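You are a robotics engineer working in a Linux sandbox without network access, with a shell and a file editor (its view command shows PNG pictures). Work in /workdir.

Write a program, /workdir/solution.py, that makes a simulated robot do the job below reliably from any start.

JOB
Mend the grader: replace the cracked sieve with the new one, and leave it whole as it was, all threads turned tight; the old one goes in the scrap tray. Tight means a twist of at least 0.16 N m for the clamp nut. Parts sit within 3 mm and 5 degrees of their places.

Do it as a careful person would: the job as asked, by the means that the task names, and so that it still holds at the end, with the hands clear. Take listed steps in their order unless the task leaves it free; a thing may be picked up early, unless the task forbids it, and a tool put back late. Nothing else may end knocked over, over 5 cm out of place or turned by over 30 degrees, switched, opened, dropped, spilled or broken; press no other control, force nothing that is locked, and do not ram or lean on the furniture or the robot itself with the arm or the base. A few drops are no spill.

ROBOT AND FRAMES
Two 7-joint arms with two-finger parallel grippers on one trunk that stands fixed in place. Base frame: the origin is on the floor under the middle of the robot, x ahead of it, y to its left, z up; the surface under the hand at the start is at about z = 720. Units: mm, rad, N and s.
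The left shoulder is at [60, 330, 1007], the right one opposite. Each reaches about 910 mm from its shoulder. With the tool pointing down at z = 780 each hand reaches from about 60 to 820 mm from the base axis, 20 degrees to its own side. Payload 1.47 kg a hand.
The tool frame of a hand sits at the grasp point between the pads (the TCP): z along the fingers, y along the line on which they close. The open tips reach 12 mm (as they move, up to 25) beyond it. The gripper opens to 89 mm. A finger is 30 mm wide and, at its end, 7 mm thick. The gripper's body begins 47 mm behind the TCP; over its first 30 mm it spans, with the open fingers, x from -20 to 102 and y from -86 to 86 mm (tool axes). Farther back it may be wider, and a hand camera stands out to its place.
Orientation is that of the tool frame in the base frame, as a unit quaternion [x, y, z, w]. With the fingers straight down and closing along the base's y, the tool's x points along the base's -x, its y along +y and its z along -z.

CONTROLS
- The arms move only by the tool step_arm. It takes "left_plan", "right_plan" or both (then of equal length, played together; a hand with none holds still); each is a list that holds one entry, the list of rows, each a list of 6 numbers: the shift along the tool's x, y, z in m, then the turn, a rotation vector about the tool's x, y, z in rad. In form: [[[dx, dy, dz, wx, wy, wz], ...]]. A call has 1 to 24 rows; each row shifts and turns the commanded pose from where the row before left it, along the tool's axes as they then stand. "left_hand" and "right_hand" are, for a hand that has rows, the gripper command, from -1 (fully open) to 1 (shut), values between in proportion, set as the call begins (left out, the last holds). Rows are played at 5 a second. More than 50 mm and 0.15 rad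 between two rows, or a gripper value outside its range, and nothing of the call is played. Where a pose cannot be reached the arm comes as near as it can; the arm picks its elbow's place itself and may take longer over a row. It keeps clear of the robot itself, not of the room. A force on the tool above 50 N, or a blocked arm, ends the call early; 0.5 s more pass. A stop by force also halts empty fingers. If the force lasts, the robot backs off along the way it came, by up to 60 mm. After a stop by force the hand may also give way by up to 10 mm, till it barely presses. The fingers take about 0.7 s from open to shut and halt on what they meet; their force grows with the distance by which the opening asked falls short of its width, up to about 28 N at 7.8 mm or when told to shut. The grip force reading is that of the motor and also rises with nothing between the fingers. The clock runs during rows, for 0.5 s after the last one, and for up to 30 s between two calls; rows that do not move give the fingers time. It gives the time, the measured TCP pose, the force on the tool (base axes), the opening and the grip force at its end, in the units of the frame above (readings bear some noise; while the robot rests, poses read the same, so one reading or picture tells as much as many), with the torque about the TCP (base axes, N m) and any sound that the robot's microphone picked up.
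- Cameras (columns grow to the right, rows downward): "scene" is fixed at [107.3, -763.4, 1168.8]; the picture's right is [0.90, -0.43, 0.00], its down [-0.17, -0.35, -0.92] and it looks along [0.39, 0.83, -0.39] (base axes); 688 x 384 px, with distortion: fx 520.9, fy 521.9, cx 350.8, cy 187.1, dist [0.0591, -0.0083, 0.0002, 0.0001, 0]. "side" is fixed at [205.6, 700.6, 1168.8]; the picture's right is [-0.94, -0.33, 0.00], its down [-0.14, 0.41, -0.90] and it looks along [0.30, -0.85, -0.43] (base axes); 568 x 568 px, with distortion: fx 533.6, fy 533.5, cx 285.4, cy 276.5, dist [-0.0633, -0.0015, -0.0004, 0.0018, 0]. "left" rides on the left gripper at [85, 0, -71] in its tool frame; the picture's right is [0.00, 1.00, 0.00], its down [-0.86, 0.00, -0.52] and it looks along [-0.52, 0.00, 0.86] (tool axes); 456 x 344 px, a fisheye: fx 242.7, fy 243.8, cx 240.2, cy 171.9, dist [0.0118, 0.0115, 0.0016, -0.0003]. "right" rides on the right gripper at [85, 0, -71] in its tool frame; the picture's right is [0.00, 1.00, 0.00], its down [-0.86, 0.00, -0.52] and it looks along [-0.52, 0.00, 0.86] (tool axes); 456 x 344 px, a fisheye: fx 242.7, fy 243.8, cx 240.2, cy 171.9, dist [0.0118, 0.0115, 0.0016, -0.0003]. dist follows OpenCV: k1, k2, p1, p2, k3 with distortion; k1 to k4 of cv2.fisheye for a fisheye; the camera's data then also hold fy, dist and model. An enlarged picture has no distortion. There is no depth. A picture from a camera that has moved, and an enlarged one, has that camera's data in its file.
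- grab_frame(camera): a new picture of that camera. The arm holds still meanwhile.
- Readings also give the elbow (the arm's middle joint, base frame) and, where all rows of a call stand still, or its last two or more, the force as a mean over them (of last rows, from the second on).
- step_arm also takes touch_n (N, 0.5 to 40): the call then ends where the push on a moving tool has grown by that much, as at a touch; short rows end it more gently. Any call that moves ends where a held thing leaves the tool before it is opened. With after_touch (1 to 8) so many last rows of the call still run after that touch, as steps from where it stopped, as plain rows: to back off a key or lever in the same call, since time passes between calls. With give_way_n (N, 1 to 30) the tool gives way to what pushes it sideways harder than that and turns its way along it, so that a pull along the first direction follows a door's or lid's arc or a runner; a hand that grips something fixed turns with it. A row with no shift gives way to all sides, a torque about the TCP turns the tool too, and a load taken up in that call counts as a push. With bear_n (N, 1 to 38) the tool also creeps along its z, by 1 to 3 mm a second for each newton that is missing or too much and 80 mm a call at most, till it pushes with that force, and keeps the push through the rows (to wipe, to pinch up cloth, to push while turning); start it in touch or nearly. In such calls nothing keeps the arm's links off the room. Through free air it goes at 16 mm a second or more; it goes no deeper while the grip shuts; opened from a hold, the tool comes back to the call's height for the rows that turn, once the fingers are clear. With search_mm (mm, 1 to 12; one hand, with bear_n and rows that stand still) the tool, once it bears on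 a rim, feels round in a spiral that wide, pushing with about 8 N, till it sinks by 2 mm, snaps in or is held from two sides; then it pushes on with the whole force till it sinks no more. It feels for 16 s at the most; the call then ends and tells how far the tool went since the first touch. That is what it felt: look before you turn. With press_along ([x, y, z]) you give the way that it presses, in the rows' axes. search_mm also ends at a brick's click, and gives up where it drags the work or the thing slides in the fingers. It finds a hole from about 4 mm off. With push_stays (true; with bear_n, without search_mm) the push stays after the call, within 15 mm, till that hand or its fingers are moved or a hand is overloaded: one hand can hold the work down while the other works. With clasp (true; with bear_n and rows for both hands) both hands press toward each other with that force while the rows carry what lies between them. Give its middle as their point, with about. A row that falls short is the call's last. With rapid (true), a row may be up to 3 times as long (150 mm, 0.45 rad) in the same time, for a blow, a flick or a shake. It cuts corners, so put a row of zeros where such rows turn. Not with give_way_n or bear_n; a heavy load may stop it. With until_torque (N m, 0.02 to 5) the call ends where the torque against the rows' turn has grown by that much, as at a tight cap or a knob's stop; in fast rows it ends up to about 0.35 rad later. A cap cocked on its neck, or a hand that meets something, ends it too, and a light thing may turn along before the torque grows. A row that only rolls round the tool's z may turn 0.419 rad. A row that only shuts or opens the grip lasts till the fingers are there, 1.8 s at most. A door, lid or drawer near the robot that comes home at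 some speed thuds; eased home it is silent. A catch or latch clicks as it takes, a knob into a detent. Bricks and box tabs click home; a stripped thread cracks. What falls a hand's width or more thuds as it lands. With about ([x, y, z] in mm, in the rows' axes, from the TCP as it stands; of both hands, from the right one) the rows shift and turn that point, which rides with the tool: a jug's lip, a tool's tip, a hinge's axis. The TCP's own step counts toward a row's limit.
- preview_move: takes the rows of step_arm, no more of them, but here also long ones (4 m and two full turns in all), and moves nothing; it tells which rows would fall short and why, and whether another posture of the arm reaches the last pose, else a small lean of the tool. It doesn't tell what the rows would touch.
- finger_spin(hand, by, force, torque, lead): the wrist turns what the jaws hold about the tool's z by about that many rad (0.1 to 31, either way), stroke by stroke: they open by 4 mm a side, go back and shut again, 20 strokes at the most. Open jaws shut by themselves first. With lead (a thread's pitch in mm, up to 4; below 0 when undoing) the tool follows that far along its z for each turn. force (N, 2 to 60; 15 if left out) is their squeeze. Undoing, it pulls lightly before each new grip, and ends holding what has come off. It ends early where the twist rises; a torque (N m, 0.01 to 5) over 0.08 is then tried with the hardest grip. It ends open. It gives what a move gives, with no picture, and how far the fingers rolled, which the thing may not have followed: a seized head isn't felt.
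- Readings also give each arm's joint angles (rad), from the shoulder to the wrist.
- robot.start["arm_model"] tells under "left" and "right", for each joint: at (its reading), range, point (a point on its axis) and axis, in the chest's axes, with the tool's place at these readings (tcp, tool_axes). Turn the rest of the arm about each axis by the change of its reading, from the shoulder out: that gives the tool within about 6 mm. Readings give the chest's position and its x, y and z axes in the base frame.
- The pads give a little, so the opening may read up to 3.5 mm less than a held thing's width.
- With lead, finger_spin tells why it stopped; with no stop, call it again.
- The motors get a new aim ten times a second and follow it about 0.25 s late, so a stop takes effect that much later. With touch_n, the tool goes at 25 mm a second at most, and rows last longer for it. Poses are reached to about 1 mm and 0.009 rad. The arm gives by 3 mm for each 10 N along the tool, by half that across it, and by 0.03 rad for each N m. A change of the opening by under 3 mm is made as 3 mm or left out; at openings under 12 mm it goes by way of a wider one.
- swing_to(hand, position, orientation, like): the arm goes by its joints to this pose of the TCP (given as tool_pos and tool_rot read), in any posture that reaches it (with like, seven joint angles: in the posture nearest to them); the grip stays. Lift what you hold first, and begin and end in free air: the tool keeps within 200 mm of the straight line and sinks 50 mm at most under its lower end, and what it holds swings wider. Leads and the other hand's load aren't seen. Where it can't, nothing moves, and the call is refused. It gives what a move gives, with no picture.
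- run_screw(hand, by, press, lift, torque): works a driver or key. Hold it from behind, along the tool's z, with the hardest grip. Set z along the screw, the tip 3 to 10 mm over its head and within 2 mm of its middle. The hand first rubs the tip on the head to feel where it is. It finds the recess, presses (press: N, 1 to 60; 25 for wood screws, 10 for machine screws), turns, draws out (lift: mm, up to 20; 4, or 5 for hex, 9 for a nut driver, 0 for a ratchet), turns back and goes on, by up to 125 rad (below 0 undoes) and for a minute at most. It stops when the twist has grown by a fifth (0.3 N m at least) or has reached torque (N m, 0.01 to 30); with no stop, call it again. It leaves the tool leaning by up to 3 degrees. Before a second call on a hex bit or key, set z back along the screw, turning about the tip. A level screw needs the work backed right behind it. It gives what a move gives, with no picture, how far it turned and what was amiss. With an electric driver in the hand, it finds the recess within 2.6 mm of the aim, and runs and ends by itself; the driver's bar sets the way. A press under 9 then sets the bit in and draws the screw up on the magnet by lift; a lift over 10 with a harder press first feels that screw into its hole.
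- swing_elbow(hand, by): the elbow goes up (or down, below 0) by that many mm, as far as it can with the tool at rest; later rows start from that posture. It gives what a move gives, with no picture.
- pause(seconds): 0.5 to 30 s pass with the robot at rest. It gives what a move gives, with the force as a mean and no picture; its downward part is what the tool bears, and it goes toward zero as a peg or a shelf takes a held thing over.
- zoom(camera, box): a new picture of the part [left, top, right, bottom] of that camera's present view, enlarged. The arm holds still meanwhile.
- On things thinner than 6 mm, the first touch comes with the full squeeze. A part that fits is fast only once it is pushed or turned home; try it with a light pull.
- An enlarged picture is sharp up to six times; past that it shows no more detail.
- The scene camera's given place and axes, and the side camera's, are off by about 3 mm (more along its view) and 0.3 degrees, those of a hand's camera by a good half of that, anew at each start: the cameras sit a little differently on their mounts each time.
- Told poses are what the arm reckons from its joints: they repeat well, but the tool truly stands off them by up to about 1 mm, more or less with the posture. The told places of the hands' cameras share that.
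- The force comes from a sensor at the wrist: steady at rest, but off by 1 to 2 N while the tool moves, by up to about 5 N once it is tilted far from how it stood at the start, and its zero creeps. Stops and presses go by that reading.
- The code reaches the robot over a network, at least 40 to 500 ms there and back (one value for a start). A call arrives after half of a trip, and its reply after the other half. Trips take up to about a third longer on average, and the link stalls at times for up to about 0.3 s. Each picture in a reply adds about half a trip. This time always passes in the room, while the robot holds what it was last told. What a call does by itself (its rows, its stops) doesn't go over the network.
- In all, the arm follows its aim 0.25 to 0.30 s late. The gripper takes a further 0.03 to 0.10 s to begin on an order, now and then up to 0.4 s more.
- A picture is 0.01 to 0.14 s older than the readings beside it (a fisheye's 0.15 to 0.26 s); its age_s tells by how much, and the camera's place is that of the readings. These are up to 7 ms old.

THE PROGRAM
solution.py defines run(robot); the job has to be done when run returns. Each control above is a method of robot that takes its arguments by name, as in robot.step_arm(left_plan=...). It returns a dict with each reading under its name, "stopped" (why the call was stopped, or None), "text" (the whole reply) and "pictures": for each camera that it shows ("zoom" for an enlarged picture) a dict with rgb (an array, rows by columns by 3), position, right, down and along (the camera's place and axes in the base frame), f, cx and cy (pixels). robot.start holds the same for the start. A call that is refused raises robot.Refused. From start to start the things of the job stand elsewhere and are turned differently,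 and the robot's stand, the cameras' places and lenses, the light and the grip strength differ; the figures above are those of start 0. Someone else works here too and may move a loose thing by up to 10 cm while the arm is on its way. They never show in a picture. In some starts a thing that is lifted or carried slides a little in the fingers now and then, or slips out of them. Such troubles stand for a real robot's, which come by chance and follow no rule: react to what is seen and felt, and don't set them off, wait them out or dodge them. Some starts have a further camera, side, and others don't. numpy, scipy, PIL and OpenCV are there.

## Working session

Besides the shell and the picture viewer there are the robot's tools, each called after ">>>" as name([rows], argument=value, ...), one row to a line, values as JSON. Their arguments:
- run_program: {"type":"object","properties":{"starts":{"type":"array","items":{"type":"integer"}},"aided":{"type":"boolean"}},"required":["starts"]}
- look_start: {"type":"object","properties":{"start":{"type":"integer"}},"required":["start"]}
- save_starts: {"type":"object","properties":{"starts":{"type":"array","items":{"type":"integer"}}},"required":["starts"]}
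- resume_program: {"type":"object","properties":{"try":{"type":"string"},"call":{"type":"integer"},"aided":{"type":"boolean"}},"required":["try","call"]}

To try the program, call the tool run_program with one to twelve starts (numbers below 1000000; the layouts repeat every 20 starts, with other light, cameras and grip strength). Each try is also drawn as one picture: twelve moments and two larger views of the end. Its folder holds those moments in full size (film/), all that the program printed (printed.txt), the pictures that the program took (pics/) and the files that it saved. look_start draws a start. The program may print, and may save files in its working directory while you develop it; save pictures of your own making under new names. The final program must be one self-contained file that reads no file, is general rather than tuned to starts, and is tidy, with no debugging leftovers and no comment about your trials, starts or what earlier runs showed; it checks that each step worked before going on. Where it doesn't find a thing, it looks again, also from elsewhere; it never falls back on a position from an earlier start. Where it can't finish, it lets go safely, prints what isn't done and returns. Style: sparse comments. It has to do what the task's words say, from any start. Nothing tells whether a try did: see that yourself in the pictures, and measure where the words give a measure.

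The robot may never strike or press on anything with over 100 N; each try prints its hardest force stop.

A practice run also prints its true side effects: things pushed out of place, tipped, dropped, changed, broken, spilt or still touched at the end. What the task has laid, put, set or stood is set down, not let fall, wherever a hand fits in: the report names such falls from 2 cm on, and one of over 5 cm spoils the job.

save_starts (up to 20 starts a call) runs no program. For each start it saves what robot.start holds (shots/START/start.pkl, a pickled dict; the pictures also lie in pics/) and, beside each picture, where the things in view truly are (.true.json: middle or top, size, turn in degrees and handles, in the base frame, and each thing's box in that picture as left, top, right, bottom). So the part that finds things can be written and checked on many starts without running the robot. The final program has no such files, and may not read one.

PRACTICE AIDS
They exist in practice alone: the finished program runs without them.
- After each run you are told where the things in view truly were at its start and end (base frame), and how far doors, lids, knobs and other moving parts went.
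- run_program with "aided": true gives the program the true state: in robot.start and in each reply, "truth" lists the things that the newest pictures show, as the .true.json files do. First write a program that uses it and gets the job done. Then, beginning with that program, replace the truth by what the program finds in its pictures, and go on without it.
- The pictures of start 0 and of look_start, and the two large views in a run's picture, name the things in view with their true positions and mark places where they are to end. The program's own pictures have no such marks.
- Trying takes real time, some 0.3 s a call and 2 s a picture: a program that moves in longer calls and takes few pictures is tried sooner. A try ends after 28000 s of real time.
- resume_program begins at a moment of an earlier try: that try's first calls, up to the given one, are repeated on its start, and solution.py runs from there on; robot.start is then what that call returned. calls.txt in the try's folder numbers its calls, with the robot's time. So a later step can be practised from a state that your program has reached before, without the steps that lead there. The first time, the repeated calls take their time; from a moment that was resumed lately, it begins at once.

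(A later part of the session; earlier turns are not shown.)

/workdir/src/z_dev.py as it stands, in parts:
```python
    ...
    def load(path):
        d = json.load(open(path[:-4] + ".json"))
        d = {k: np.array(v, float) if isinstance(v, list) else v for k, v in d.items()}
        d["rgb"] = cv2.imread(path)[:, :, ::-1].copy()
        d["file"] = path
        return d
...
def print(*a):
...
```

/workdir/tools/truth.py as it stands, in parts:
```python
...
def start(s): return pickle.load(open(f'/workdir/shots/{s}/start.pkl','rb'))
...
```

```bash
cd /workdir && cat src/b_find.py src/z_dev.py tools/brief.py tools/tr.py; sed -n 280,300p src/d_job.py
```

```text
def grid(middle, span, step, z):
    g = np.arange(-(span // step), span // step + 1) * step
    x, y = np.meshgrid(g + middle[0], g + middle[1], indexing="ij")
    return np.dstack([x, y, np.full(x.shape, float(z))])


def find_grader(views, table):
    """The axis that fits the four coloured bands best in all views, and how well."""
    best = np.array([560.0, 0.0])
    for span, step, heights in ((500, 10, (16.5,)), (50, 2, (9, 24))):
        places = grid(best, span, step, table).reshape(-1, 3)
        total = np.zeros(len(places))
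        for view in views:
            facing = np.arctan2(*(view.eye - places)[:, 1::-1].T)
            a = facing[:, None] + np.radians([-60, -30, 0, 30, 60])
            wall = places[:, None] + 56 * np.dstack([np.cos(a), np.sin(a), 0 * a])
            bands = []
            for k, colour in enumerate(("green", "blue", "yellow", "red")):
                seen = [view.sample(tint(view.log, colour), wall + (26 + 21 * k + h) * UP) for h in heights]
                bands.append(np.clip(np.nan_to_num(seen) / 0.25, 0, 1).mean((0, 2)))
            total += np.prod(bands, 0) ** 0.5
        best = places[total.argmax(), :2] if step > 2 else places[total > 0.97 * total.max() - 1e-9, :2].mean(0)
    return best, total.max()


def seek(view, shape, near, span, z, avoid=(), blockers=()):
    """The best level pose at height z within span of a place, and its score (1 at best)."""
    step = 2.0 if span < 200 else 3.0
    pad = int(shape.radius / step) + 4
    area = grid(near, span + pad * step, step, z)
    places = area[pad:-pad, pad:-pad]

    def layer(height, colour):
        points = area + height * UP
        image = view.sample(tint(view.log, colour), points)
        image[view.fingers_hide(points)] = np.nan
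        for other, pose in blockers:
            image[other.hides(pose, view.eye, points.reshape(-1, 3)).reshape(image.shape)] = np.nan
        return image

    def at(image, p):
        i, j = np.rint(p[:2] / step).astype(int) + pad
        return image[i:i + len(places), j:j + len(places)]

    high, low = layer(shape.high, shape.colour), layer(shape.low, shape.colour)
    allowed = apart(places, near) <= span
    for place, distance in avoid:
        allowed &= apart(places, place) > distance
    weight = 1.0
    if shape.bore:
        top = layer(shape.bore[1], "dark")
        around = np.max([at(top, p) for p in ring(10, 0, 8)], 0)
        hole = np.max([at(top, p) for p in disc(step, step)], 0)
        weight = np.clip(np.nan_to_num(hole - around) / 0.3, 0, 1)
    best = (level(near, z), 0.0)
    for yaw in [0] if shape.form is plain else np.arange(0, shape.period - 1e-6, 6 / shape.radius * 1.5):
        rim = shape.rim[::3] @ rot(UP * yaw).T
        normals = np.cross(shape.tangents[:120:3] @ rot(UP * yaw).T, UP)
        total, count = np.zeros(allowed.shape), np.zeros(allowed.shape)
        for p, n in zip(rim, normals):
            inner, outer = p - 1.3 * step * n, p + 1.3 * step * n
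            far = (places[..., :2] + (p - view.eye)[:2]) @ n[:2] > 0
            drop = np.where(far, at(high, inner) - at(high, outer), at(low, inner) - at(low, outer))
            total += np.clip(np.nan_to_num(drop) / shape.contrast, -0.5, 1)
            count += np.isfinite(drop)
        score = cv2.blur(total / np.maximum(count, 0.5 * len(rim)), (2, 2)) * weight * allowed
        if score.max() > best[1]:
            best = (level(places.reshape(-1, 3)[score.argmax()], z, yaw), score.max())
    return best


def hole_yaw(view, shape, pose):
    """The yaw of a sieve by its holes, nearest to the pose's, and how well the pattern fits."""
    points = disc(48, 1.5) + 1.5 * UP
    axes = axes_of(pose)
    placed = points @ axes.T + pose[:3]
    seen = view.sample(tint(view.log, shape.colour), placed)
    keep = np.isfinite(seen) & ~view.fingers_hide(placed) & ~shape.hit((view.eye - pose[:3]) @ axes, points, False)
    if keep.sum() < 300:
        return pose[5], 0.0
    turns = np.arange(-shape.period / 2, shape.period / 2, np.radians(1))
    solid = 1.0 - shape.pierced(points[keep], turns[:, None])
    match = unit(solid - solid.mean(1, keepdims=True)) @ unit(seen[keep] - seen[keep].mean() + 1e-9)
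    return pose[5] + turns[match.argmax()], match.max()


def bare_table(views, axis, table):
    """Places round the grader, and how far each is from anything but bare table."""
    step = 3.0
    places = grid(axis, 480, step, table)
    bare = np.zeros(places.shape[:2], bool)
    for view in views:
        smooth = cv2.GaussianBlur(view.log, (0, 0), 1.0)
        slope = np.hypot(*np.gradient(smooth, axis=(0, 1))).max(2)
        edges, colour = view.sample(cv2.dilate(slope, np.ones((2, 2))), places), view.sample(smooth, places)
        visible = np.isfinite(edges) & ~view.fingers_hide(places)
        nearby = visible & (np.abs(apart(places, axis) - 130) < 45)
        if nearby.sum() < 500:
            continue
        shade = np.nan_to_num(colour - np.median(colour[nearby], 0))
        calm = visible & (np.nan_to_num(edges) < 0.025) & (np.ptp(shade, axis=2) < 0.15) & (shade.mean(2) > -0.8)
        calm = cv2.morphologyEx(calm.astype(np.uint8), cv2.MORPH_OPEN, np.ones((5, 5)))
        labels = cv2.connectedComponents(calm, connectivity=4)[1]
        votes = np.bincount(labels[nearby & (calm > 0)], minlength=2)
        bare |= (labels == votes.argmax()) & (calm > 0)
    bare = cv2.morphologyEx(np.pad(bare, 2).astype(np.uint8), cv2.MORPH_CLOSE, np.ones((2, 2)))
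    return places, step * cv2.distanceTransform(bare, cv2.DIST_L2, 5)[2:-2, 2:-2]


# ================================================================ practice harness
import json, pickle, traceback, os, sys, time
np.set_printoptions(precision=2, suppress=True, linewidth=200)
REPLAY = None


def _pack(reply):
    out = {k: v for k, v in reply.items() if k != "pictures"}
    out["pictures"] = list(reply.get("pictures", {}))
    return out


def load_log(folder):
    import glob
    log = json.load(open(folder + "/log.json"))
    files = sorted(glob.glob(folder + "/pics/*.png"), key=lambda f: int(os.path.basename(f).split("_")[0]))
    first = [f for f in files if os.path.basename(f).startswith("000_")]
    files = files[len(first):]

    def load(path):
        d = json.load(open(path[:-4] + ".json"))
        d = {k: np.array(v, float) if isinstance(v, list) else v for k, v in d.items()}
        d["rgb"] = cv2.imread(path)[:, :, ::-1].copy()
        d["file"] = path
        return d
    for k, (name, kw, reply) in enumerate(log):
        reply["pictures"] = {c: load(f"{folder}/pics/000_{c}.png" if k == 0 else files.pop(0)) for c in reply["pictures"]}
    return log


class Spy:
    def __init__(self, robot, replay=None):
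        self.robot, self.Refused, self.log, self.n, self.t = robot, robot.Refused, [], 0, 0
        self.queue = []
        self.start = robot.start
        if replay:
            log = load_log(replay[0])
            self.start, self.queue = log[0][2], log[1:replay[1] + 1]
        self.log.append(("start", {}, _pack(self.start)))

    def __getattr__(self, name):
        def call(**kw):
            self.n += 1
            if self.queue:
                was, _, reply = self.queue.pop(0)
                assert was == name, (self.n, was, name)
            else:
                reply = getattr(self.robot, name)(**kw)
            self.log.append((name, kw, _pack(reply)))
            self.t = reply.get("t", self.t)
            if name == "step_arm":
                h = "left" if "left_plan" in kw else "right"
                extra = [l for l in reply["text"].split("\n") if not l.startswith(("left_", "right_", "chest", "t:", "left joints allow", "stops so far", "right joints allow")) and "changed by as much" not in l]
                opts = {k: v for k, v in kw.items() if "plan" not in k}
                if VERBOSE or extra:
                    print(f"   #{self.n} t{self.t} {h[0]} {len(kw[h + '_plan'][0])}r {opts} p{reply[h + '_tool_pos']} F{reply[h + '_wrist_force']} T{reply[h + '_wrist_torque'][2]} o{reply[h + '_opening']} j{reply[h + '_joint angles'][6]} {'STOP' if reply['stopped'] else ''} {extra or ''}")
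            elif name == "swing_to":
                print(f"   #{self.n} swing {kw['hand']} {reply[kw['hand'] + '_joint angles']}")
            elif False:
                print(f"   #{self.n} truth", [(t["name"].replace(" sieve", "").replace("grader ", ""), *[int(c) for c in t["centre"][:2]], int(t["foot_top_z"][0]), int(t["yaw"]), t["tilt"]) for t in reply["truth"] if "centre" in t and t["name"] in ("new sieve", "cracked sieve", "red sieve", "grader lid", "clamp nut", "grader base", "scrap tray")])
            return reply
        return call


VERBOSE = True
_depth = []
_print = print
_out = []


def print(*a):
    line = " ".join(str(x) for x in a)
    if REPLAY:
        return _print(line)
    with open("log.txt", "a") as f:
        f.write(line + "\n")
    if not line.startswith((" ", "==")):
        _print(line)


_names = {id(v): k for k, v in list(globals().items()) if isinstance(v, Shape)}
_p = lambda p: f"[{p[0]:.2f} {p[1]:.2f} {p[2]:.2f} | {np.degrees(p[3]):.1f} {np.degrees(p[4]):.1f} {np.degrees(p[5]):.1f}]"


def _watch(name, text):
    inner = globals()[name]

    def outer(*a, **k):
        _depth.append(0)
        r = inner(*a, **k)
        _depth.pop()
        if not _depth:
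            print(f" #{SPY.n} {name}", text(a, r))
        return r
    globals()[name] = outer


_watch("best_fit", lambda a, r: f"{_names[id(a[1])]} {_p(a[2])} -> {_p(r[0])} share {r[1]:.2f}")
_watch("fit", lambda a, r: f"{_names[id(a[1])]} {_p(a[2])} -> {_p(r[0])} share {r[1]:.2f}")
_watch("seek", lambda a, r: f"{_names[id(a[1])]} span {a[3]} -> {_p(r[0])} score {r[1]:.2f}")
_watch("hole_yaw", lambda a, r: f"{np.degrees(r[0]):.1f} match {r[1]:.2f}")
_watch("find_grader", lambda a, r: f"{r[0]} {r[1]:.2f}")
_watch("fit_mount", lambda a, r: f"fix {r[0][:3]} {r[0][3:] * 1000} {[_p(p) for p in r[1]]} share {r[2]:.2f}")
for _n in ("calibrate", "take", "park", "scrap", "mount", "seat", "unscrew", "screw_on", "tighten", "find", "hand_over", "let_go", "inspect"):
    def _wrap(inner, n=_n):
        def outer(self, *a, **k):
            print(f"== #{SPY.n} t{SPY.t} {n}", [getattr(x, "name", x) for x in a if not isinstance(x, list)])
            return inner(self, *a, **k)
        return outer
    setattr(Job, _n, _wrap(getattr(Job, _n)))
_run = run


def run(robot):
    global SPY
    SPY = Spy(robot, REPLAY)
    try:
        _run(SPY)
    except Exception:
        print(traceback.format_exc())
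    finally:
        if getattr(robot, "offline", False) is not True:
            with open("log.json", "w") as f:
                json.dump(SPY.log, f, default=lambda o: np.asarray(o).tolist())
import sys,re,os
for d in sys.argv[1:]:
    f=d+'/log.txt' if os.path.exists(d+'/log.txt') else d+'/printed.txt'
    L=open(f).read().split('\n'); print('#####',d)
    steps=[]; low=[]
    for l in L:
        if l.startswith('=='):
            m=re.match(r"== #(\d+) t([\d.]+) (\w+) \[(.*)\]",l); a=m[4].replace("'",'').replace(' sieve','').replace('clamp ','').replace('left','L').replace('right','R').replace(', True','').replace(', False','').replace(', ','.')
            steps.append(f"{m[3]}({a})@{m[1]}")
        elif l.startswith(' #'):
            m=re.search(r"(share|score|match) ([\d.]+)",l)
            if m and float(m[2])<{'share':0.66,'score':0.8,'match':0.55}[m[1]]: low.append(l[:170])
        elif l.startswith('   #'):
            if ('[\'' in l or '["' in l) and 'truth' not in l and 'torque grew' not in l: low.append(l[:330])
        elif l.strip(): low.append(l[:200])
    print(' '.join(steps)); print('\n'.join(low))
import sys,json
# true poses over time
for d in sys.argv[1:]:
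    log=json.load(open(d+'/log.json')); last={}
    print('###',d)
    for n,(name,kw,r) in enumerate(log):
        out=[]
        for t in r.get('truth',[]) or []:
            if 'centre' in t and t['name'] in ("new sieve","cracked sieve","red sieve","grader lid","clamp nut","grader base","scrap tray"):
                v=(*[round(c) for c in t['centre'][:2]],round(t['foot_top_z'][0]),round(t['yaw']),t['tilt'])
                if last.get(t['name'])!=v:
                    out.append(f"{t['name'].replace(' sieve','').replace('grader ','').replace('clamp ','').replace('scrap ','')}{v}".replace(' ','')); last[t['name']]=v
        if out: print(n,*out)
            heights = [self.table + part.seat, self.table + POST - LEAD_IN] if part.on_post else [guess[2]]
            pose, share = max((fit(view, NUT, raised(guess, z), [3, 3, 0.1, 0, 0, 0.2]) for z in heights),
                              key=lambda found: found[1])
        else:
            guess[3:] = before[3:]
            pose, share = best_fit(view, part.shape, guess, [3, 3, 1, 0.02, 0.02, 0])
        if share < 0.45:
            raise Lost(f"the {part.name} is not where it was")
        if part.shape.holes:
            yaw, match = hole_yaw(view, part.shape, pose)
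            pose[5] = yaw if match > 0.4 else pose[5]
        part.pose = pose
        return apart(pose, before)

    def sight_held(self, arm, part, also=()):
        """Measure how a part sits in the fingers. Gives the view, and whether that was clear."""
        hand = arm.pose()
        guess = part.carried_to(hand)
        view = arm.look(np.vstack([part.around(8), *also]))
        if part is self.nut:
            starts = [guess + level((0, 0), drop, turn) for drop in (0, -6) for turn in (0, -0.35, 0.35)]
```

```bash
cd /workdir && python tools/brief.py runs/023_start4 runs/023_start7 runs/023_start15 runs/023_start18 runs/023_start11 | grep -v "fit NUT" | cut -c1-700
```

```text
##### runs/023_start4
find(scrap tray)@8 find(new)@8 calibrate(R)@8 calibrate(L)@20 take(R.nut)@28 unscrew(R)@38 park(R.nut)@101 take(L.lid)@110 park(L.lid)@122 take(L.red)@131 park(L.red)@141 take(L.cracked)@151 scrap(L.cracked)@163 take(R.new)@173 mount(R.new)@184 seat(R.new)@191 take(L.red)@197 mount(L.red)@210 seat(L.red)@215 take(L.lid)@221 let_go()@226 find(lid)@227 take(L.lid)@229 mount(L.lid)@237 seat(L.lid)@242 take(R.nut)@247 mount(R.nut)@258 screw_on(R)@263 tighten(R.1.1.0.3)@308 tighten(R.0.25.0.4)@314 tighten(R.0.25.0.25)@320 inspect()@329
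 #226 seek LID span 14 -> [474.45 115.46 720.08 | 0.0 0.0 0.0] score 0.00
 #226 best_fit LID [474.45 115.46 720.08 | -0.0 0.2 -21.4] -> [473.72 117.07 721.68 | 0.2 -1.2 -21.4] share 0.40
Looking again: the lid is not where it was.
The grader is mended.
##### runs/023_start7
find(scrap tray)@8 find(new)@8 calibrate(R)@8 calibrate(L)@20 take(L.nut)@29 unscrew(L)@39 park(L.nut)@102 take(L.lid)@112 park(L.lid)@123 take(L.red)@132 park(L.red)@142 take(L.cracked)@152 scrap(L.cracked)@164 take(R.new)@174 mount(R.new)@185 seat(R.new)@192 let_go()@205 find(new)@208 take(R.new)@211 mount(R.new)@223 seat(R.new)@228 take(R.red)@234 mount(R.red)@244 seat(R.red)@254 take(L.lid)@260 mount(L.lid)@271 seat(L.lid)@276 take(L.nut)@281 mount(L.nut)@292 screw_on(L)@298 tighten(L.1.1.0.3)@343 tighten(L.0.25.0.4)@349 tighten(L.0.25.0.25)@355 tighten(L.1.1.0.3)@361 tighten(L.0.25.0.4)@367 tighten(L.0.25.0.25)@373 inspect()@382
 #168 fit TRAY [622.00 237.00 720.40 | 0.0 0.0 19.0] -> [619.98 237.43 720.40 | -0.0 0.0 18.3] share 0.63
Looking again: the new sieve does not go down the post.
 #211 seek YELLOW span 130 -> [606.04 -62.04 720.40 | 0.0 0.0 0.0] score 0.49
The grader is mended.
##### runs/023_start15
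find(scrap tray)@8 find(new)@8 calibrate(L)@8 calibrate(R)@21 take(L.nut)@30 unscrew(L)@40 park(L.nut)@98 take(R.lid)@107 park(R.lid)@119 take(R.red)@128 park(R.red)@138 take(L.cracked)@148 let_go()@159 find(cracked)@162 take(L.cracked)@165 scrap(L.cracked)@176 take(R.new)@186 mount(R.new)@197 seat(R.new)@205 take(R.red)@211 mount(R.red)@221 seat(R.red)@226 take(R.lid)@232 mount(R.lid)@242 seat(R.lid)@247 take(L.nut)@252 mount(L.nut)@263 screw_on(L)@268 tighten(L.1.1.0.3)@313 tighten(L.0.25.0.4)@319 tighten(L.0.25.0.25)@325 inspect()@334
Looking again: the cracked sieve sticks on the post.
 #165 seek YELLOW span 130 -> [652.96 -43.84 719.90 | 0.0 0.0 0.0] score 0.44
The grader is mended.
##### runs/023_start18
find(scrap tray)@8 find(new)@8 calibrate(L)@8 calibrate(R)@21 take(L.nut)@30 unscrew(L)@40 park(L.nut)@98 take(R.lid)@107 park(R.lid)@119 take(R.red)@128 park(R.red)@138 take(L.cracked)@148 scrap(L.cracked)@162 take(R.new)@172 let_go()@178 find(new)@179 take(R.new)@181 mount(R.new)@193 seat(R.new)@199 take(R.red)@205 mount(R.red)@215 seat(R.red)@220 take(R.lid)@226 mount(R.lid)@236 seat(R.lid)@241 take(L.nut)@246 mount(L.nut)@257 screw_on(L)@262 tighten(L.1.1.0.3)@307 tighten(L.0.25.0.4)@313 tighten(L.0.25.0.25)@319 inspect()@328
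 #178 seek YELLOW span 14 -> [539.00 -251.00 720.00 | 0.0 0.0 0.0] score 0.17
 #178 best_fit YELLOW [539.00 -251.00 720.00 | 0.0 0.0 0.0] -> [542.15 -255.31 720.10 | 0.2 -0.4 -0.0] share 0.12
Looking again: the new sieve is not where it was.
The grader is mended.
##### runs/023_start11
find(scrap tray)@8 find(new)@8 calibrate(R)@8 calibrate(L)@20 take(L.nut)@29 unscrew(L)@39 park(L.nut)@102 take(L.lid)@111 park(L.lid)@121 take(L.red)@130 park(L.red)@140 take(L.cracked)@150 scrap(L.cracked)@162 take(R.new)@172 mount(R.new)@183 seat(R.new)@189 take(L.red)@195 mount(L.red)@207 seat(L.red)@212 take(L.lid)@218 mount(L.lid)@228 let_go()@229 find(lid)@231 take(L.lid)@233 mount(L.lid)@242 seat(L.lid)@247 take(L.nut)@254 mount(L.nut)@264 screw_on(L)@269 tighten(L.1.1.0.3)@314 tighten(L.0.25.0.4)@320 tighten(L.0.25.0.25)@326 inspect()@335
 #124 best_fit LID [380.58 87.56 764.83 | -0.1 -0.2 -18.0] -> [381.37 87.74 765.19 | 0.8 0.5 -18.0] share 0.63
   #229 t489.0 l 10r {} p[380.0, 87.9, 839.5] F[0.5, 0.0, 0.0] T0.0 o0.0 j-2.564 STOP ['stopped in row 5 (left hand): the held thing left the tool; the commanded pose is now the measured one']
Looking again: the lid has left the fingers.
The grader is mended.
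```

```bash
cd /workdir && python tools/tr.py runs/023_start4 runs/023_start18 | cut -c1-160 | awk 'NR<200'
```

```text
### runs/023_start4
0 new(560,-116,720,122,0) red(607,50,809,-90,0) lid(607,50,830,-90,0) nut(607,50,859,-90,0) cracked(607,50,788,-90,0) tray(586,278,720,-119,0) base(607,50,720,-
44 nut(607,50,859,-38,0)
46 nut(607,50,860,-175,0)
51 nut(607,50,860,100,0)
52 nut(607,50,861,100,0)
55 nut(607,50,861,101,0)
56 nut(607,50,861,16,0)
60 red(608,50,809,-90,0) lid(608,50,830,-90,0)
61 nut(607,50,862,-70,0)
66 nut(607,50,863,-155,0)
71 nut(607,50,864,120,0)
76 nut(607,50,865,35,0)
81 nut(607,50,866,-50,0)
85 cracked(608,50,788,-90,0)
86 nut(607,50,866,-135,1)
87 nut(607,50,866,-135,0)
91 nut(607,50,866,140,1)
92 nut(607,50,866,139,0)
98 nut(607,50,870,139,0)
100 nut(607,50,877,139,0)
101 nut(606,51,890,139,0)
102 nut(612,-235,894,104,0)
103 nut(613,-235,765,104,0)
105 nut(613,-235,765,104,1)
106 nut(612,-235,729,104,1)
107 nut(613,-235,720,104,1)
108 nut(613,-235,720,104,0)
121 lid(607,50,837,-90,0)
122 lid(608,50,879,-90,0)
123 lid(474,116,884,-112,0)
124 lid(475,116,765,-112,0)
126 lid(474,117,765,-112,0)
127 lid(474,116,730,-112,0)
128 lid(475,116,720,-112,0)
129 lid(475,116,720,-111,0)
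140 red(608,50,816,-90,0)
141 red(607,50,879,-90,0)
142 red(607,50,889,-90,0)
143 red(472,-13,888,-102,1)
144 red(473,-13,765,-102,0)
147 red(473,-13,730,-103,0)
148 red(472,-13,720,-103,0)
149 red(473,-13,720,-102,0)
161 cracked(607,51,788,-90,0)
162 cracked(608,50,795,-90,0)
163 cracked(607,50,878,-90,0)
164 cracked(586,279,894,-73,1)
166 cracked(588,281,769,-72,1)
168 cracked(588,279,769,-72,1)
169 cracked(588,279,732,-72,1)
170 cracked(588,279,724,-72,0)
185 new(560,-116,886,122,0)
186 new(600,22,883,-56,1)
187 new(607,50,883,-90,0)
190 new(606,51,873,-89,1)
191 new(607,51,856,-89,1)
192 new(607,50,797,-89,1)
193 new(607,51,791,-89,1)
195 new(607,50,788,-88,0)
211 red(472,-13,889,-102,0)
212 red(606,52,883,-90,0)
214 red(607,50,874,-90,0)
215 red(608,51,857,-90,0)
216 red(608,50,820,-90,0)
217 red(608,50,809,-89,0)
224 lid(463,144,720,-111,0)
238 lid(463,144,884,-111,0)
239 lid(608,50,883,-90,0)
241 lid(608,50,873,-90,1)
242 lid(608,50,856,-90,1)
243 lid(608,50,839,-90,1)
244 lid(608,50,830,-90,0)
258 nut(613,-234,720,104,0)
259 nut(613,-234,893,104,0)
260 nut(608,50,883,129,0)
262 nut(607,50,874,129,1)
263 nut(607,50,866,129,0)
268 nut(607,50,865,-146,0)
273 nut(607,50,864,-61,0)
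278 nut(607,50,863,24,0)
279 nut(607,50,863,25,0)
283 nut(607,50,862,110,0)
288 nut(607,50,861,-165,0)
293 nut(607,50,860,-80,0)
298 nut(607,50,859,5,0)
303 new(607,51,788,-88,0) nut(607,50,858,89,0)
307 new(607,50,788,-88,0)
308 new(607,51,788,-88,0) nut(607,50,858,-64,0)
312 new(607,50,788,-88,0)
313 new(607,51,788,-88,0)
314 nut(607,50,858,-99,0)
320 nut(607,50,858,-101,0)
### runs/023_start18
0 new(542,-239,720,-141,0) red(557,-50,809,-90,0) lid(557,-50,830,-90,0) nut(557,-50,859,-90,0) cracked(557,-50,788,-90,0) base(557,-50,720,-90,0)
3 tray(634,168,720,-100,0)
46 nut(557,-50,859,-38,0)
48 nut(557,-50,860,-175,0)
53 nut(557,-50,860,100,0)
54 nut(557,-50,861,100,0)
58 nut(557,-50,861,15,0)
63 nut(557,-50,862,-70,0)
68 nut(557,-50,863,-154,0)
73 nut(557,-50,864,121,0)
78 nut(557,-50,865,35,0)
83 nut(557,-50,867,-50,0)
84 nut(557,-50,866,-51,0)
87 nut(557,-50,866,-52,0)
88 nut(557,-50,866,-136,1)
89 nut(557,-50,866,-137,0)
95 nut(557,-50,870,-137,0)
97 nut(558,-50,877,-137,0)
98 nut(557,-51,889,-137,0)
99 nut(477,142,892,-134,1)
100 nut(477,141,765,-134,0)
103 nut(477,141,730,-134,0)
104 nut(478,141,720,-134,0)
118 lid(557,-50,837,-90,0)
119 lid(557,-50,878,-90,0)
120 lid(436,-131,884,-66,1)
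121 lid(436,-130,765,-66,0)
123 lid(437,-132,764,-66,1)
124 lid(437,-132,729,-66,1)
125 lid(437,-132,720,-66,0)
137 red(557,-50,816,-90,0)
138 red(557,-50,879,-90,0)
139 red(557,-50,889,-90,0)
140 red(427,31,889,-75,0)
141 red(427,32,763,-75,0)
143 red(427,32,764,-75,0)
144 red(427,31,729,-75,0)
145 red(427,31,720,-75,0)
160 cracked(558,-50,788,-90,0)
161 cracked(557,-50,795,-90,0)
162 cracked(557,-50,878,-90,0)
163 cracked(631,170,894,-68,0)
165 cracked(637,169,769,-77,0)
168 cracked(636,169,734,-77,0)
169 cracked(637,169,724,-77,0)
176 new(532,-299,720,-141,0)
193 new(533,-299,720,-141,0)
194 new(533,-299,887,-141,0)
195 new(557,-49,883,-88,0)
197 new(557,-51,883,-89,0)
198 new(557,-50,873,-89,0)
199 new(557,-51,857,-89,0)
200 new(557,-50,798,-89,0)
201 new(557,-50,792,-89,0)
203 new(557,-50,788,-89,0)
216 red(426,31,888,-75,0)
217 red(558,-51,883,-90,0)
219 red(557,-50,873,-90,0)
220 red(558,-50,857,-90,0)
221 red(558,-50,819,-90,0)
222 red(557,-50,809,-90,0)
237 lid(437,-131,884,-69,0)
238 lid(557,-50,882,-93,0)
239 lid(557,-51,882,-93,0)
240 lid(558,-50,872,-93,1)
241 lid(558,-50,855,-93,1)
242 lid(558,-51,839,-93,1)
243 lid(558,-50,830,-93,0)
257 nut(477,142,720,-135,0)
258 nut(478,141,894,-135,0)
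259 nut(556,-50,884,-148,0)
261 nut(556,-51,874,-148,0)
262 lid(557,-50,830,-93,0) nut(557,-50,866,-148,0)
267 nut(557,-50,865,-63,0)
271 lid(558,-50,830,-93,0)
272 nut(557,-50,864,22,0)
277 nut(557,-50,863,107,0)
281 red(558,-50,809,-90,0)
282 nut(557,-50,862,-168,0)
287 nut(557,-50,861,-82,0)
292 nut(557,-50,860,3,0)
293 new(557,-49,788,-89,0)
297 nut(557,-50,859,88,0)
302 nut(557,-50,858,173,0)
307 nut(557,-50,858,11,0)
313 nut(557,-50,858,-15,0)
319 nut(557,-50,858,-22,0)
325 nut(557,-50,858,-23,0)
```

```bash
cd /workdir && awk '/== #184|== #185/{f=1} /== #234/{f=0} f' runs/023_start7/log.txt | cut -c1-260; python tools/tr.py runs/023_start7 | awk '$1>=183 && $1<=235'
```

```text
== #185 t386.1 mount ['right', 'new sieve']
   #186 t388.9 r 10r {} p[543.9, -206.4, 920.3] F[-0.3, -0.1, -0.6] T-0.01 o18.2 j-2.206  
   #187 t392.0 r 11r {} p[508.7, -0.0, 916.6] F[-0.5, -0.3, -0.4] T0.0 o18.2 j-2.065  
 #188 best_fit YELLOW [508.13 0.08 883.71 | -0.0 -0.1 -90.9] -> [507.98 0.01 881.12 | -0.2 -0.1 -90.9] share 0.96
 #188 hole_yaw -86.9 match 0.79
 #188 fit BASE [507.86 -0.07 720.40 | 0.0 0.0 0.0] -> [508.31 -0.16 720.40 | -0.0 -0.0 0.0] share 0.97
   #189 t394.4 r 5r {} p[509.0, -0.3, 919.4] F[-0.8, -0.1, -0.4] T0.0 o18.2 j-2.002  
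 #190 best_fit YELLOW [508.01 -0.12 883.93 | -0.0 0.3 -91.1] -> [508.04 -0.04 883.93 | 0.0 0.2 -91.1] share 0.98
 #190 hole_yaw -91.1 match 0.80
 #190 fit BASE [508.31 -0.16 720.40 | 0.0 0.0 0.0] -> [508.37 -0.44 720.40 | 0.0 -0.0 0.0] share 1.00
   #191 t396.8 r 5r {} p[509.7, -0.4, 909.7] F[-0.6, -0.1, -0.4] T-0.01 o18.2 j-1.998  
   #192 t400.6 r 15r {'touch_n': 3} p[508.7, -0.7, 893.0] F[-0.7, -0.1, -0.2] T0.0 o18.2 j-1.984  
== #192 t400.6 seat ['right', 'new sieve']
   #193 t403.3 r 12r {'touch_n': 4} p[508.8, -0.2, 856.3] F[-2.6, 1.6, -0.8] T-0.01 o18.2 j-1.967 STOP 
   #194 t404.8 r 3r {} p[508.7, -0.5, 856.8] F[-2.9, 1.1, -1.5] T-0.01 o18.2 j-1.967  
   #195 t406.8 r 5r {'touch_n': 4} p[508.8, -0.3, 843.2] F[-2.3, 0.1, 0.1] T0.0 o18.2 j-1.957 STOP 
   #196 t408.2 r 3r {} p[508.7, -0.4, 844.5] F[-3.1, 0.9, -1.3] T-0.01 o18.2 j-1.96  
   #197 t409.6 r 3r {'touch_n': 4} p[508.8, -0.2, 834.3] F[-3.7, 0.2, 0.7] T0.0 o18.2 j-1.953  
   #198 t411.4 r 8r {'touch_n': 3} p[508.7, -0.1, 831.5] F[-1.4, 0.2, -0.7] T0.01 o18.2 j-1.95 STOP 
   #199 t412.8 r 3r {} p[508.7, -0.4, 832.9] F[-3.4, 1.4, -1.4] T0.0 o18.2 j-1.962  
   #200 t414.5 r 7r {'touch_n': 3} p[508.6, -0.3, 831.6] F[-3.3, 0.6, -0.3] T0.0 o18.2 j-1.963 STOP 
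   #201 t416.0 r 3r {} p[508.9, -0.1, 832.7] F[-3.5, 0.1, -1.5] T0.0 o18.2 j-1.963  
   #202 t418.0 r 7r {'touch_n': 3} p[508.8, -0.3, 830.9] F[-1.6, 0.1, -0.4] T0.0 o18.2 j-1.96 STOP 
   #203 t419.4 r 3r {} p[508.7, -0.3, 832.6] F[-2.4, 1.1, -1.2] T0.0 o18.2 j-1.951  
   #204 t421.1 r 7r {'touch_n': 3} p[508.6, -0.4, 831.4] F[-1.5, 0.6, -0.6] T0.0 o18.2 j-1.95 STOP 
   #205 t422.5 r 3r {} p[508.7, -0.5, 832.1] F[-3.4, 1.5, -1.1] T0.0 o18.2 j-1.963  
Looking again: the new sieve does not go down the post.
== #205 t422.5 let_go []
   #206 t424.0 r 24r {'touch_n': 3} p[508.9, -0.4, 831.1] F[-2.7, 1.1, 0.1] T0.0 o18.2 j-1.96 STOP 
   #207 t425.2 r 1r {'right_hand': 0.09909909909909909} p[510.6, -1.7, 831.5] F[-0.4, -0.2, 0.3] T0.0 o40.0 j-1.955  
   #208 t427.2 r 6r {} p[509.3, -1.4, 920.0] F[-0.4, -0.3, 0.3] T0.0 o40.0 j-1.997  
== #208 t427.2 find ['new sieve']
   #209 t431.1 r 15r {} p[329.7, -429.9, 999.6] F[-0.2, -0.2, 0.4] T0.0 o40.0 j-2.196  
   #210 t434.7 l 14r {} p[437.8, -0.3, 960.8] F[0.3, 0.3, 0.8] T0.0 o39.7 j-2.351  
 #211 seek YELLOW span 130 -> [606.04 -62.04 720.40 | 0.0 0.0 0.0] score 0.49
 #211 seek YELLOW span 6 -> [508.37 -0.44 788.40 | 0.0 0.0 0.0] score 0.97
== #211 t434.7 take ['right', 'new sieve', True]
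   #212 t438.9 l 14r {} p[330.5, 430.7, 999.2] F[0.2, 0.4, 0.8] T0.0 o39.7 j-2.29  
   #213 t442.7 r 15r {} p[509.3, -0.8, 908.1] F[-0.4, -0.2, 0.2] T0.0 o40.0 j-2.133  
   #214 t443.9 r 1r {'right_hand': -0.08108108108108114} p[509.3, -0.9, 908.1] F[-0.2, -0.3, 0.3] T-0.01 o48.0 j-2.133  
 #215 fit BASE [508.37 -0.44 720.40 | 0.0 0.0 0.0] -> [508.56 -0.25 720.40 | 0.0 -0.0 -0.0] share 0.91
 #215 best_fit YELLOW [508.56 -0.25 788.40 | 0.0 0.0 -91.1] -> [508.09 -0.33 788.13 | -0.1 -0.2 -91.1] share 0.97
 #215 hole_yaw -90.1 match 0.80
   #216 t446.1 r 3r {} p[509.3, -0.9, 908.1] F[-0.4, -0.3, 0.2] T-0.01 o48.0 j-2.133  
   #217 t450.2 r 16r {'touch_n': 4} p[508.6, -0.8, 829.7] F[-0.3, -0.3, 0.4] T0.0 o48.0 j-2.08  
   #218 t452.5 r 6r {'touch_n': 3} p[508.7, -0.6, 824.1] F[-0.8, -0.6, 1.2] T0.01 o48.0 j-2.077 STOP 
   #219 t453.9 r 3r {} p[508.9, -0.7, 825.7] F[-0.5, -0.2, 0.5] T0.0 o48.0 j-2.077  
 #220 fit BASE [508.56 -0.25 720.40 | 0.0 0.0 0.0] -> [507.84 0.06 720.40 | 0.0 0.0 0.0] share 0.91
 #220 best_fit YELLOW [507.84 0.06 788.40 | -0.1 -0.2 -90.1] -> [507.59 -0.06 788.61 | -0.2 -0.5 -90.1] share 0.92
 #220 hole_yaw -91.1 match 0.75
   #221 t456.0 r 1r {'right_hand': 1.0} p[508.8, -0.3, 825.7] F[-0.3, -0.3, 0.4] T-0.01 o19.2 j-2.07  
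   #222 t457.9 r 5r {'touch_n': 5} p[508.6, -0.7, 831.6] F[-0.7, -0.4, -0.4] T-0.01 o19.2 j-2.073  
   #223 t462.3 r 17r {'touch_n': 6} p[508.8, -0.9, 915.8] F[-0.4, -0.4, -0.3] T0.0 o19.2 j-2.117  
== #223 t462.3 mount ['right', 'new sieve']
   #224 t463.8 r 3r {} p[508.7, 0.1, 921.4] F[-0.6, -0.3, -0.5] T-0.01 o19.2 j-2.124  
 #225 best_fit YELLOW [507.42 0.34 884.31 | -0.2 -0.4 -90.8] -> [507.53 0.29 884.09 | -0.1 -0.6 -90.8] share 0.95
 #225 hole_yaw -89.8 match 0.78
 #225 fit BASE [507.84 0.06 720.40 | 0.0 0.0 0.0] -> [508.31 -0.30 720.40 | 0.0 -0.0 -0.0] share 1.00
   #226 t465.8 r 3r {} p[509.9, -0.4, 922.2] F[-0.5, -0.3, -0.3] T0.0 o19.2 j-2.117  
   #227 t467.6 r 5r {} p[509.4, -1.2, 912.0] F[-0.4, -0.3, -0.2] T0.01 o19.2 j-2.114  
   #228 t471.5 r 15r {'touch_n': 3} p[509.6, -1.0, 895.7] F[-0.3, -0.3, -0.3] T0.0 o19.2 j-2.105  
== #228 t471.5 seat ['right', 'new sieve']
   #229 t474.7 r 12r {'touch_n': 4} p[509.0, -0.8, 836.6] F[-0.4, -0.1, -0.4] T0.0 o19.2 j-2.073  
   #230 t477.4 r 9r {'touch_n': 3} p[509.3, -0.9, 826.7] F[-0.4, -0.3, -0.2] T0.0 o19.2 j-2.066  
 #231 best_fit YELLOW [507.86 -0.50 789.40 | 0.2 -0.2 -90.8] -> [507.66 -0.37 789.45 | 0.3 0.3 -90.8] share 0.92
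 #231 hole_yaw -89.8 match 0.75
   #232 t479.2 r 1r {'right_hand': 0.09909909909909909} p[509.2, -0.9, 826.7] F[-0.4, -0.2, 0.3] T-0.01 o40.3 j-2.066  
   #233 t481.2 r 6r {} p[509.6, -1.1, 911.7] F[-0.4, -0.2, 0.3] T0.0 o40.3 j-2.11  
 #234 fit BASE [508.31 -0.30 720.40 | 0.0 0.0 0.0] -> [508.48 -0.29 720.40 | 0.0 -0.0 0.0] share 0.91
 #234 best_fit YELLOW [508.48 -0.29 788.40 | 0.0 0.0 -89.8] -> [507.99 -0.78 787.95 | -0.1 -0.3 -89.8] share 0.97
 #234 hole_yaw -89.8 match 0.80
185 new(543,-207,720,-105,0)
186 new(543,-206,887,-105,0)
187 new(508,0,880,-87,0)
189 new(508,0,883,-91,1)
191 new(509,0,873,-91,1)
192 new(508,-1,857,-91,0)
193 new(508,0,820,-91,1)
194 new(507,-1,820,-91,1)
195 new(508,-1,807,-91,1)
196 new(508,-1,808,-91,1)
197 new(508,0,798,-91,1)
198 new(508,0,795,-91,1)
199 new(508,0,796,-91,1)
200 new(508,0,795,-91,1)
201 new(508,0,796,-91,1)
202 new(508,0,794,-91,1)
203 new(508,0,796,-91,1)
204 new(508,0,795,-91,1)
205 new(507,-1,795,-90,1)
206 new(508,0,794,-91,1)
207 new(507,0,788,-90,0)
222 new(507,-1,794,-90,0)
223 new(507,-1,878,-90,0)
224 new(507,0,884,-90,0)
226 new(508,0,884,-91,1)
227 new(507,-1,874,-91,1)
228 new(508,-1,858,-91,1)
229 new(507,-1,798,-90,1)
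230 new(507,-1,788,-90,1)
232 new(507,-1,788,-90,0)
```

```bash
cd /workdir && awk '/== #148/{f=1} /== #176/{f=0} f' runs/023_start15/log.txt | cut -c1-260; python tools/tr.py runs/023_start15 | awk '$1>=148 && $1<=180'
```

```text
== #148 t321.0 take ['left', 'cracked sieve', False]
   #149 t323.9 r 7r {} p[425.3, -27.6, 919.9] F[-0.1, 1.1, 0.4] T0.01 o39.9 j-2.215  
   #150 t327.6 r 14r {} p[329.2, -429.2, 1001.1] F[-0.1, 1.0, 0.4] T0.02 o39.9 j-2.218  
   #151 t332.0 l 18r {} p[555.9, -102.8, 907.6] F[-0.1, -0.3, 0.1] T0.01 o59.7 j-2.065  
   #152 t333.4 l 1r {'left_hand': -0.08108108108108114} p[555.9, -102.7, 907.9] F[0.0, 0.0, 0.3] T0.02 o47.5 j-2.065  
 #153 fit BASE [557.04 -102.01 719.90 | 0.0 0.0 0.0] -> [557.31 -99.90 719.90 | -0.0 -0.0 0.0] share 0.92
 #153 best_fit YELLOW [557.31 -99.90 787.90 | 0.0 0.0 0.0] -> [556.90 -100.04 787.56 | 0.1 -0.4 0.0] share 1.00
 #153 hole_yaw -91.0 match 0.69
   #154 t335.6 l 3r {} p[556.2, -100.3, 907.9] F[-0.2, -0.1, 0.2] T0.02 o47.5 j-2.066  
   #155 t339.7 l 16r {'touch_n': 4} p[556.9, -100.1, 829.3] F[-0.2, -0.3, 0.1] T0.02 o47.5 j-2.04  
   #156 t341.8 l 6r {'touch_n': 3} p[557.1, -100.6, 823.6] F[-0.9, 0.4, 2.1] T0.03 o47.5 j-2.039  
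 #157 fit BASE [557.31 -99.90 719.90 | 0.0 0.0 0.0] -> [557.23 -99.75 719.90 | -0.0 0.0 -0.0] share 0.88
 #157 best_fit YELLOW [557.23 -99.75 787.90 | 0.1 -0.4 -91.0] -> [556.96 -99.84 787.92 | 0.2 -0.5 -91.0] share 0.96
 #157 hole_yaw -90.0 match 0.60
   #158 t343.9 l 1r {'left_hand': 1.0} p[557.1, -100.3, 823.6] F[-1.2, 1.2, 3.0] T0.0 o19.5 j-2.039  
   #159 t344.9 l 5r {'touch_n': 5} p[557.0, -100.1, 823.6] F[-0.4, -0.8, 0.4] T0.02 o19.5 j-2.039 STOP 
Looking again: the cracked sieve sticks on the post.
== #159 t344.9 let_go []
   #160 t345.9 l 24r {'touch_n': 3} p[557.0, -100.1, 823.6] F[-0.8, 0.7, 0.3] T0.02 o19.5 j-2.039 STOP 
   #161 t347.2 l 1r {'left_hand': 0.09909909909909909} p[557.1, -100.2, 823.6] F[-0.2, -0.1, 0.2] T0.02 o39.6 j-2.039  
   #162 t349.5 l 7r {} p[556.7, -100.3, 919.8] F[-0.4, -0.3, 0.0] T0.02 o39.6 j-2.072  
== #162 t349.5 find ['cracked sieve']
   #163 t353.8 l 17r {} p[330.1, 429.5, 999.9] F[-0.2, -0.2, 0.1] T0.02 o39.6 j-2.232  
   #164 t357.3 r 13r {} p[486.8, -99.8, 960.2] F[0.1, 0.9, 0.3] T0.02 o39.9 j-2.623  
 #165 seek YELLOW span 130 -> [652.96 -43.84 719.90 | 0.0 0.0 0.0] score 0.44
 #165 seek YELLOW span 6 -> [557.23 -101.75 787.90 | 0.0 0.0 0.0] score 0.95
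== #165 t357.3 take ['left', 'cracked sieve', False]
   #166 t361.3 r 13r {} p[329.3, -429.6, 1000.1] F[-0.6, 1.3, 0.3] T0.01 o39.9 j-2.218  
   #167 t365.8 l 18r {} p[556.5, -102.1, 908.1] F[-0.3, -0.2, -0.1] T0.02 o39.6 j-2.065  
   #168 t367.1 l 1r {'left_hand': -0.08108108108108114} p[556.4, -102.0, 907.9] F[-0.5, -0.2, 0.1] T0.02 o47.5 j-2.065  
 #169 fit BASE [557.23 -99.75 719.90 | 0.0 0.0 0.0] -> [557.28 -99.76 719.90 | -0.0 -0.0 -0.0] share 0.93
 #169 best_fit YELLOW [557.28 -99.76 787.90 | 0.0 0.0 -90.0] -> [556.86 -100.38 787.77 | 0.0 -0.2 -90.0] share 0.99
 #169 hole_yaw -91.0 match 0.71
   #170 t369.3 l 3r {} p[556.7, -99.8, 908.1] F[-0.1, -0.1, 0.1] T0.02 o47.5 j-2.068  
   #171 t373.6 l 16r {'touch_n': 4} p[556.5, -99.9, 829.1] F[-0.2, -0.3, 0.3] T0.02 o47.5 j-2.039  
   #172 t375.6 l 6r {'touch_n': 3} p[556.8, -100.0, 823.5] F[-0.8, 0.2, 2.0] T0.02 o47.5 j-2.037  
 #173 fit BASE [557.28 -99.76 719.90 | 0.0 0.0 0.0] -> [557.09 -99.51 719.90 | -0.0 -0.0 0.0] share 0.88
 #173 best_fit YELLOW [557.09 -99.51 787.90 | 0.0 -0.2 -91.0] -> [556.80 -100.08 787.76 | 0.1 -0.4 -91.0] share 0.96
 #173 hole_yaw -92.0 match 0.59
   #174 t377.8 l 1r {'left_hand': 1.0} p[556.6, -100.1, 823.5] F[-1.7, -1.6, 1.7] T0.0 o19.5 j-2.042  
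   #175 t379.8 l 5r {'touch_n': 5} p[557.1, -99.8, 829.2] F[-0.4, -0.4, -0.8] T0.01 o19.5 j-2.046  
   #176 t384.1 l 17r {'touch_n': 6} p[557.1, -100.1, 912.8] F[-0.2, -0.4, -0.8] T0.01 o19.5 j-2.073  
158 cracked(557,-101,788,-91,0)
159 cracked(557,-100,788,-91,0)
160 cracked(557,-101,788,-91,0)
175 cracked(557,-100,794,-91,0)
176 cracked(557,-100,877,-91,0)
177 cracked(536,139,895,-94,0)
179 cracked(540,143,770,-97,0)
```

```bash
cd /workdir && cp -r src src_023 && cat tools/ed.py tools/build.py && python - <<'E'
import pickle
for s in range(20):
    d=pickle.load(open(f'shots/{s}/start.pkl','rb'))
    print(s, list(d['pictures']), end=' | ')
E
sed -n 296,312p src/d_job.py; cat tools/t_coarse.py
```

```text
def sub(f,a,b):
    f='/workdir/src/'+f; s=open(f).read(); assert s.count(a)>=1,(f,a); open(f,'w').write(s.replace(a,b))
def between(f,a,b,new):
    f='/workdir/src/'+f; s=open(f).read(); i=s.index(a); j=s.index(b,i+1) if b else len(s); open(f,'w').write(s[:i]+new+s[j:])
import glob,sys
src=''.join(open(f).read() for f in sorted(glob.glob('/workdir/src/[a-y]_*.py')))
open('/workdir/tools/sol.py','w').write(src)
if len(sys.argv)>1:
    open('/workdir/solution.py','w').write(src+(open('/workdir/src/z_dev.py').read() if sys.argv[1]=='dev' else ''))
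0 ['scene', 'right', 'left', 'side'] | 1 ['scene', 'right', 'left', 'side'] | 2 ['scene', 'right', 'left', 'side'] | 3 ['scene', 'right', 'left', 'side'] | 4 ['scene', 'right', 'left', 'side'] | 5 ['scene', 'right', 'left', 'side'] | 6 ['scene', 'right', 'left', 'side'] | 7 ['scene', 'right', 'left', 'side'] | 8 ['scene', 'right', 'left', 'side'] | 9 ['scene', 'right', 'left', 'side'] | 10 ['scene', 'right', 'left', 'side'] | 11 ['scene', 'right', 'left', 'side'] | 12 ['scene', 'right', 'left', 'side'] | 13 ['scene', 'right', 'left', 'side'] | 14 ['scene', 'right', 'left', 'side'] | 15 ['scene', 'right', 'left', 'side'] | 16 ['scene', 'right', 'left', 'side'] | 17 ['scene', 'right', 'left', 'side'] | 18 ['scene', 'right', 'left', 'side'] | 19 ['scene', 'right', 'left', 'side'] |         hand = arm.pose()
        guess = part.carried_to(hand)
        view = arm.look(np.vstack([part.around(8), *also]))
        if part is self.nut:
            starts = [guess + level((0, 0), drop, turn) for drop in (0, -6) for turn in (0, -0.35, 0.35)]
            pose, share = max((fit(view, NUT, start, [2, 2, 2, 0.02, 0.02, 0.2]) for start in starts),
                              key=lambda found: found[1])
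        else:
            pose, share = best_fit(view, part.shape, guess, [3, 3, 3, 0.06, 0.06, 0])
        if share > 0.4:
            if part.shape.holes:
                yaw, match = hole_yaw(view, part.shape, pose)
                pose[5] = yaw if match > 0.4 else pose[5]
            part.pose = pose
            part.note_grip(hand)
        return view, share > 0.4

import sys,time; sys.path[:0]=['/workdir/tools']
from sol import *; from truth import *; from mont import mont
np.set_printoptions(precision=1,suppress=True)
ims=[]
for s in map(int,sys.argv[1:]):
    st=start(s); t=truth(s); g=xy(t,'grader base','clamp nut','red sieve','grader lid'); n=xy(t,'new sieve'); tr=xy(t,'scrap tray')
    V={}
    for c,p in st['pictures'].items():
        tool=(np.array(st[c+'_tool_pos']),Rotation.from_quat(st[c+'_tool_rot']).as_matrix(),st[c+'_opening']) if c in('left','right') else None
        V[c]=View(p,tool=tool)
    t0=time.time(); a,sc=find_grader([V[c] for c in V if c!='side'],720); t1=time.time()
    a1,sc1=find_grader([V['scene']],720)
    o=f'{s} grader {a-g} {sc:.2f} scene only {a1-g} {sc1:.2f} ({t1-t0:.1f}s)'
    for shape,true in((YELLOW,n),(TRAY,tr)):
        for c in('left','right'):
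            t0=time.time(); p,sc=seek(V[c],shape,a,450,720,[(a,115)]); o+=f' | {c[0]} {p[:2]-true} {sc:.2f}'
    print(o,f'{time.time()-t0:.1f}s')
    pl,room=bare_table([V['left'],V['right']],a,720)
    im=np.nan_to_num(V['right'].sample(V['right'].rgb,pl)); im2=np.nan_to_num(V['left'].sample(V['left'].rgb,pl)); im[:,160:]=im2[:,160:]
    im[room>0,1]*=0.8; im[room>60,0]*=0.5
    ims.append(np.ascontiguousarray(im[60:260,:,::-1][::-1,::-1]).astype(np.uint8))
mont(ims,'/workdir/view/a.png',4,1.5,labels=sys.argv[1:])
```

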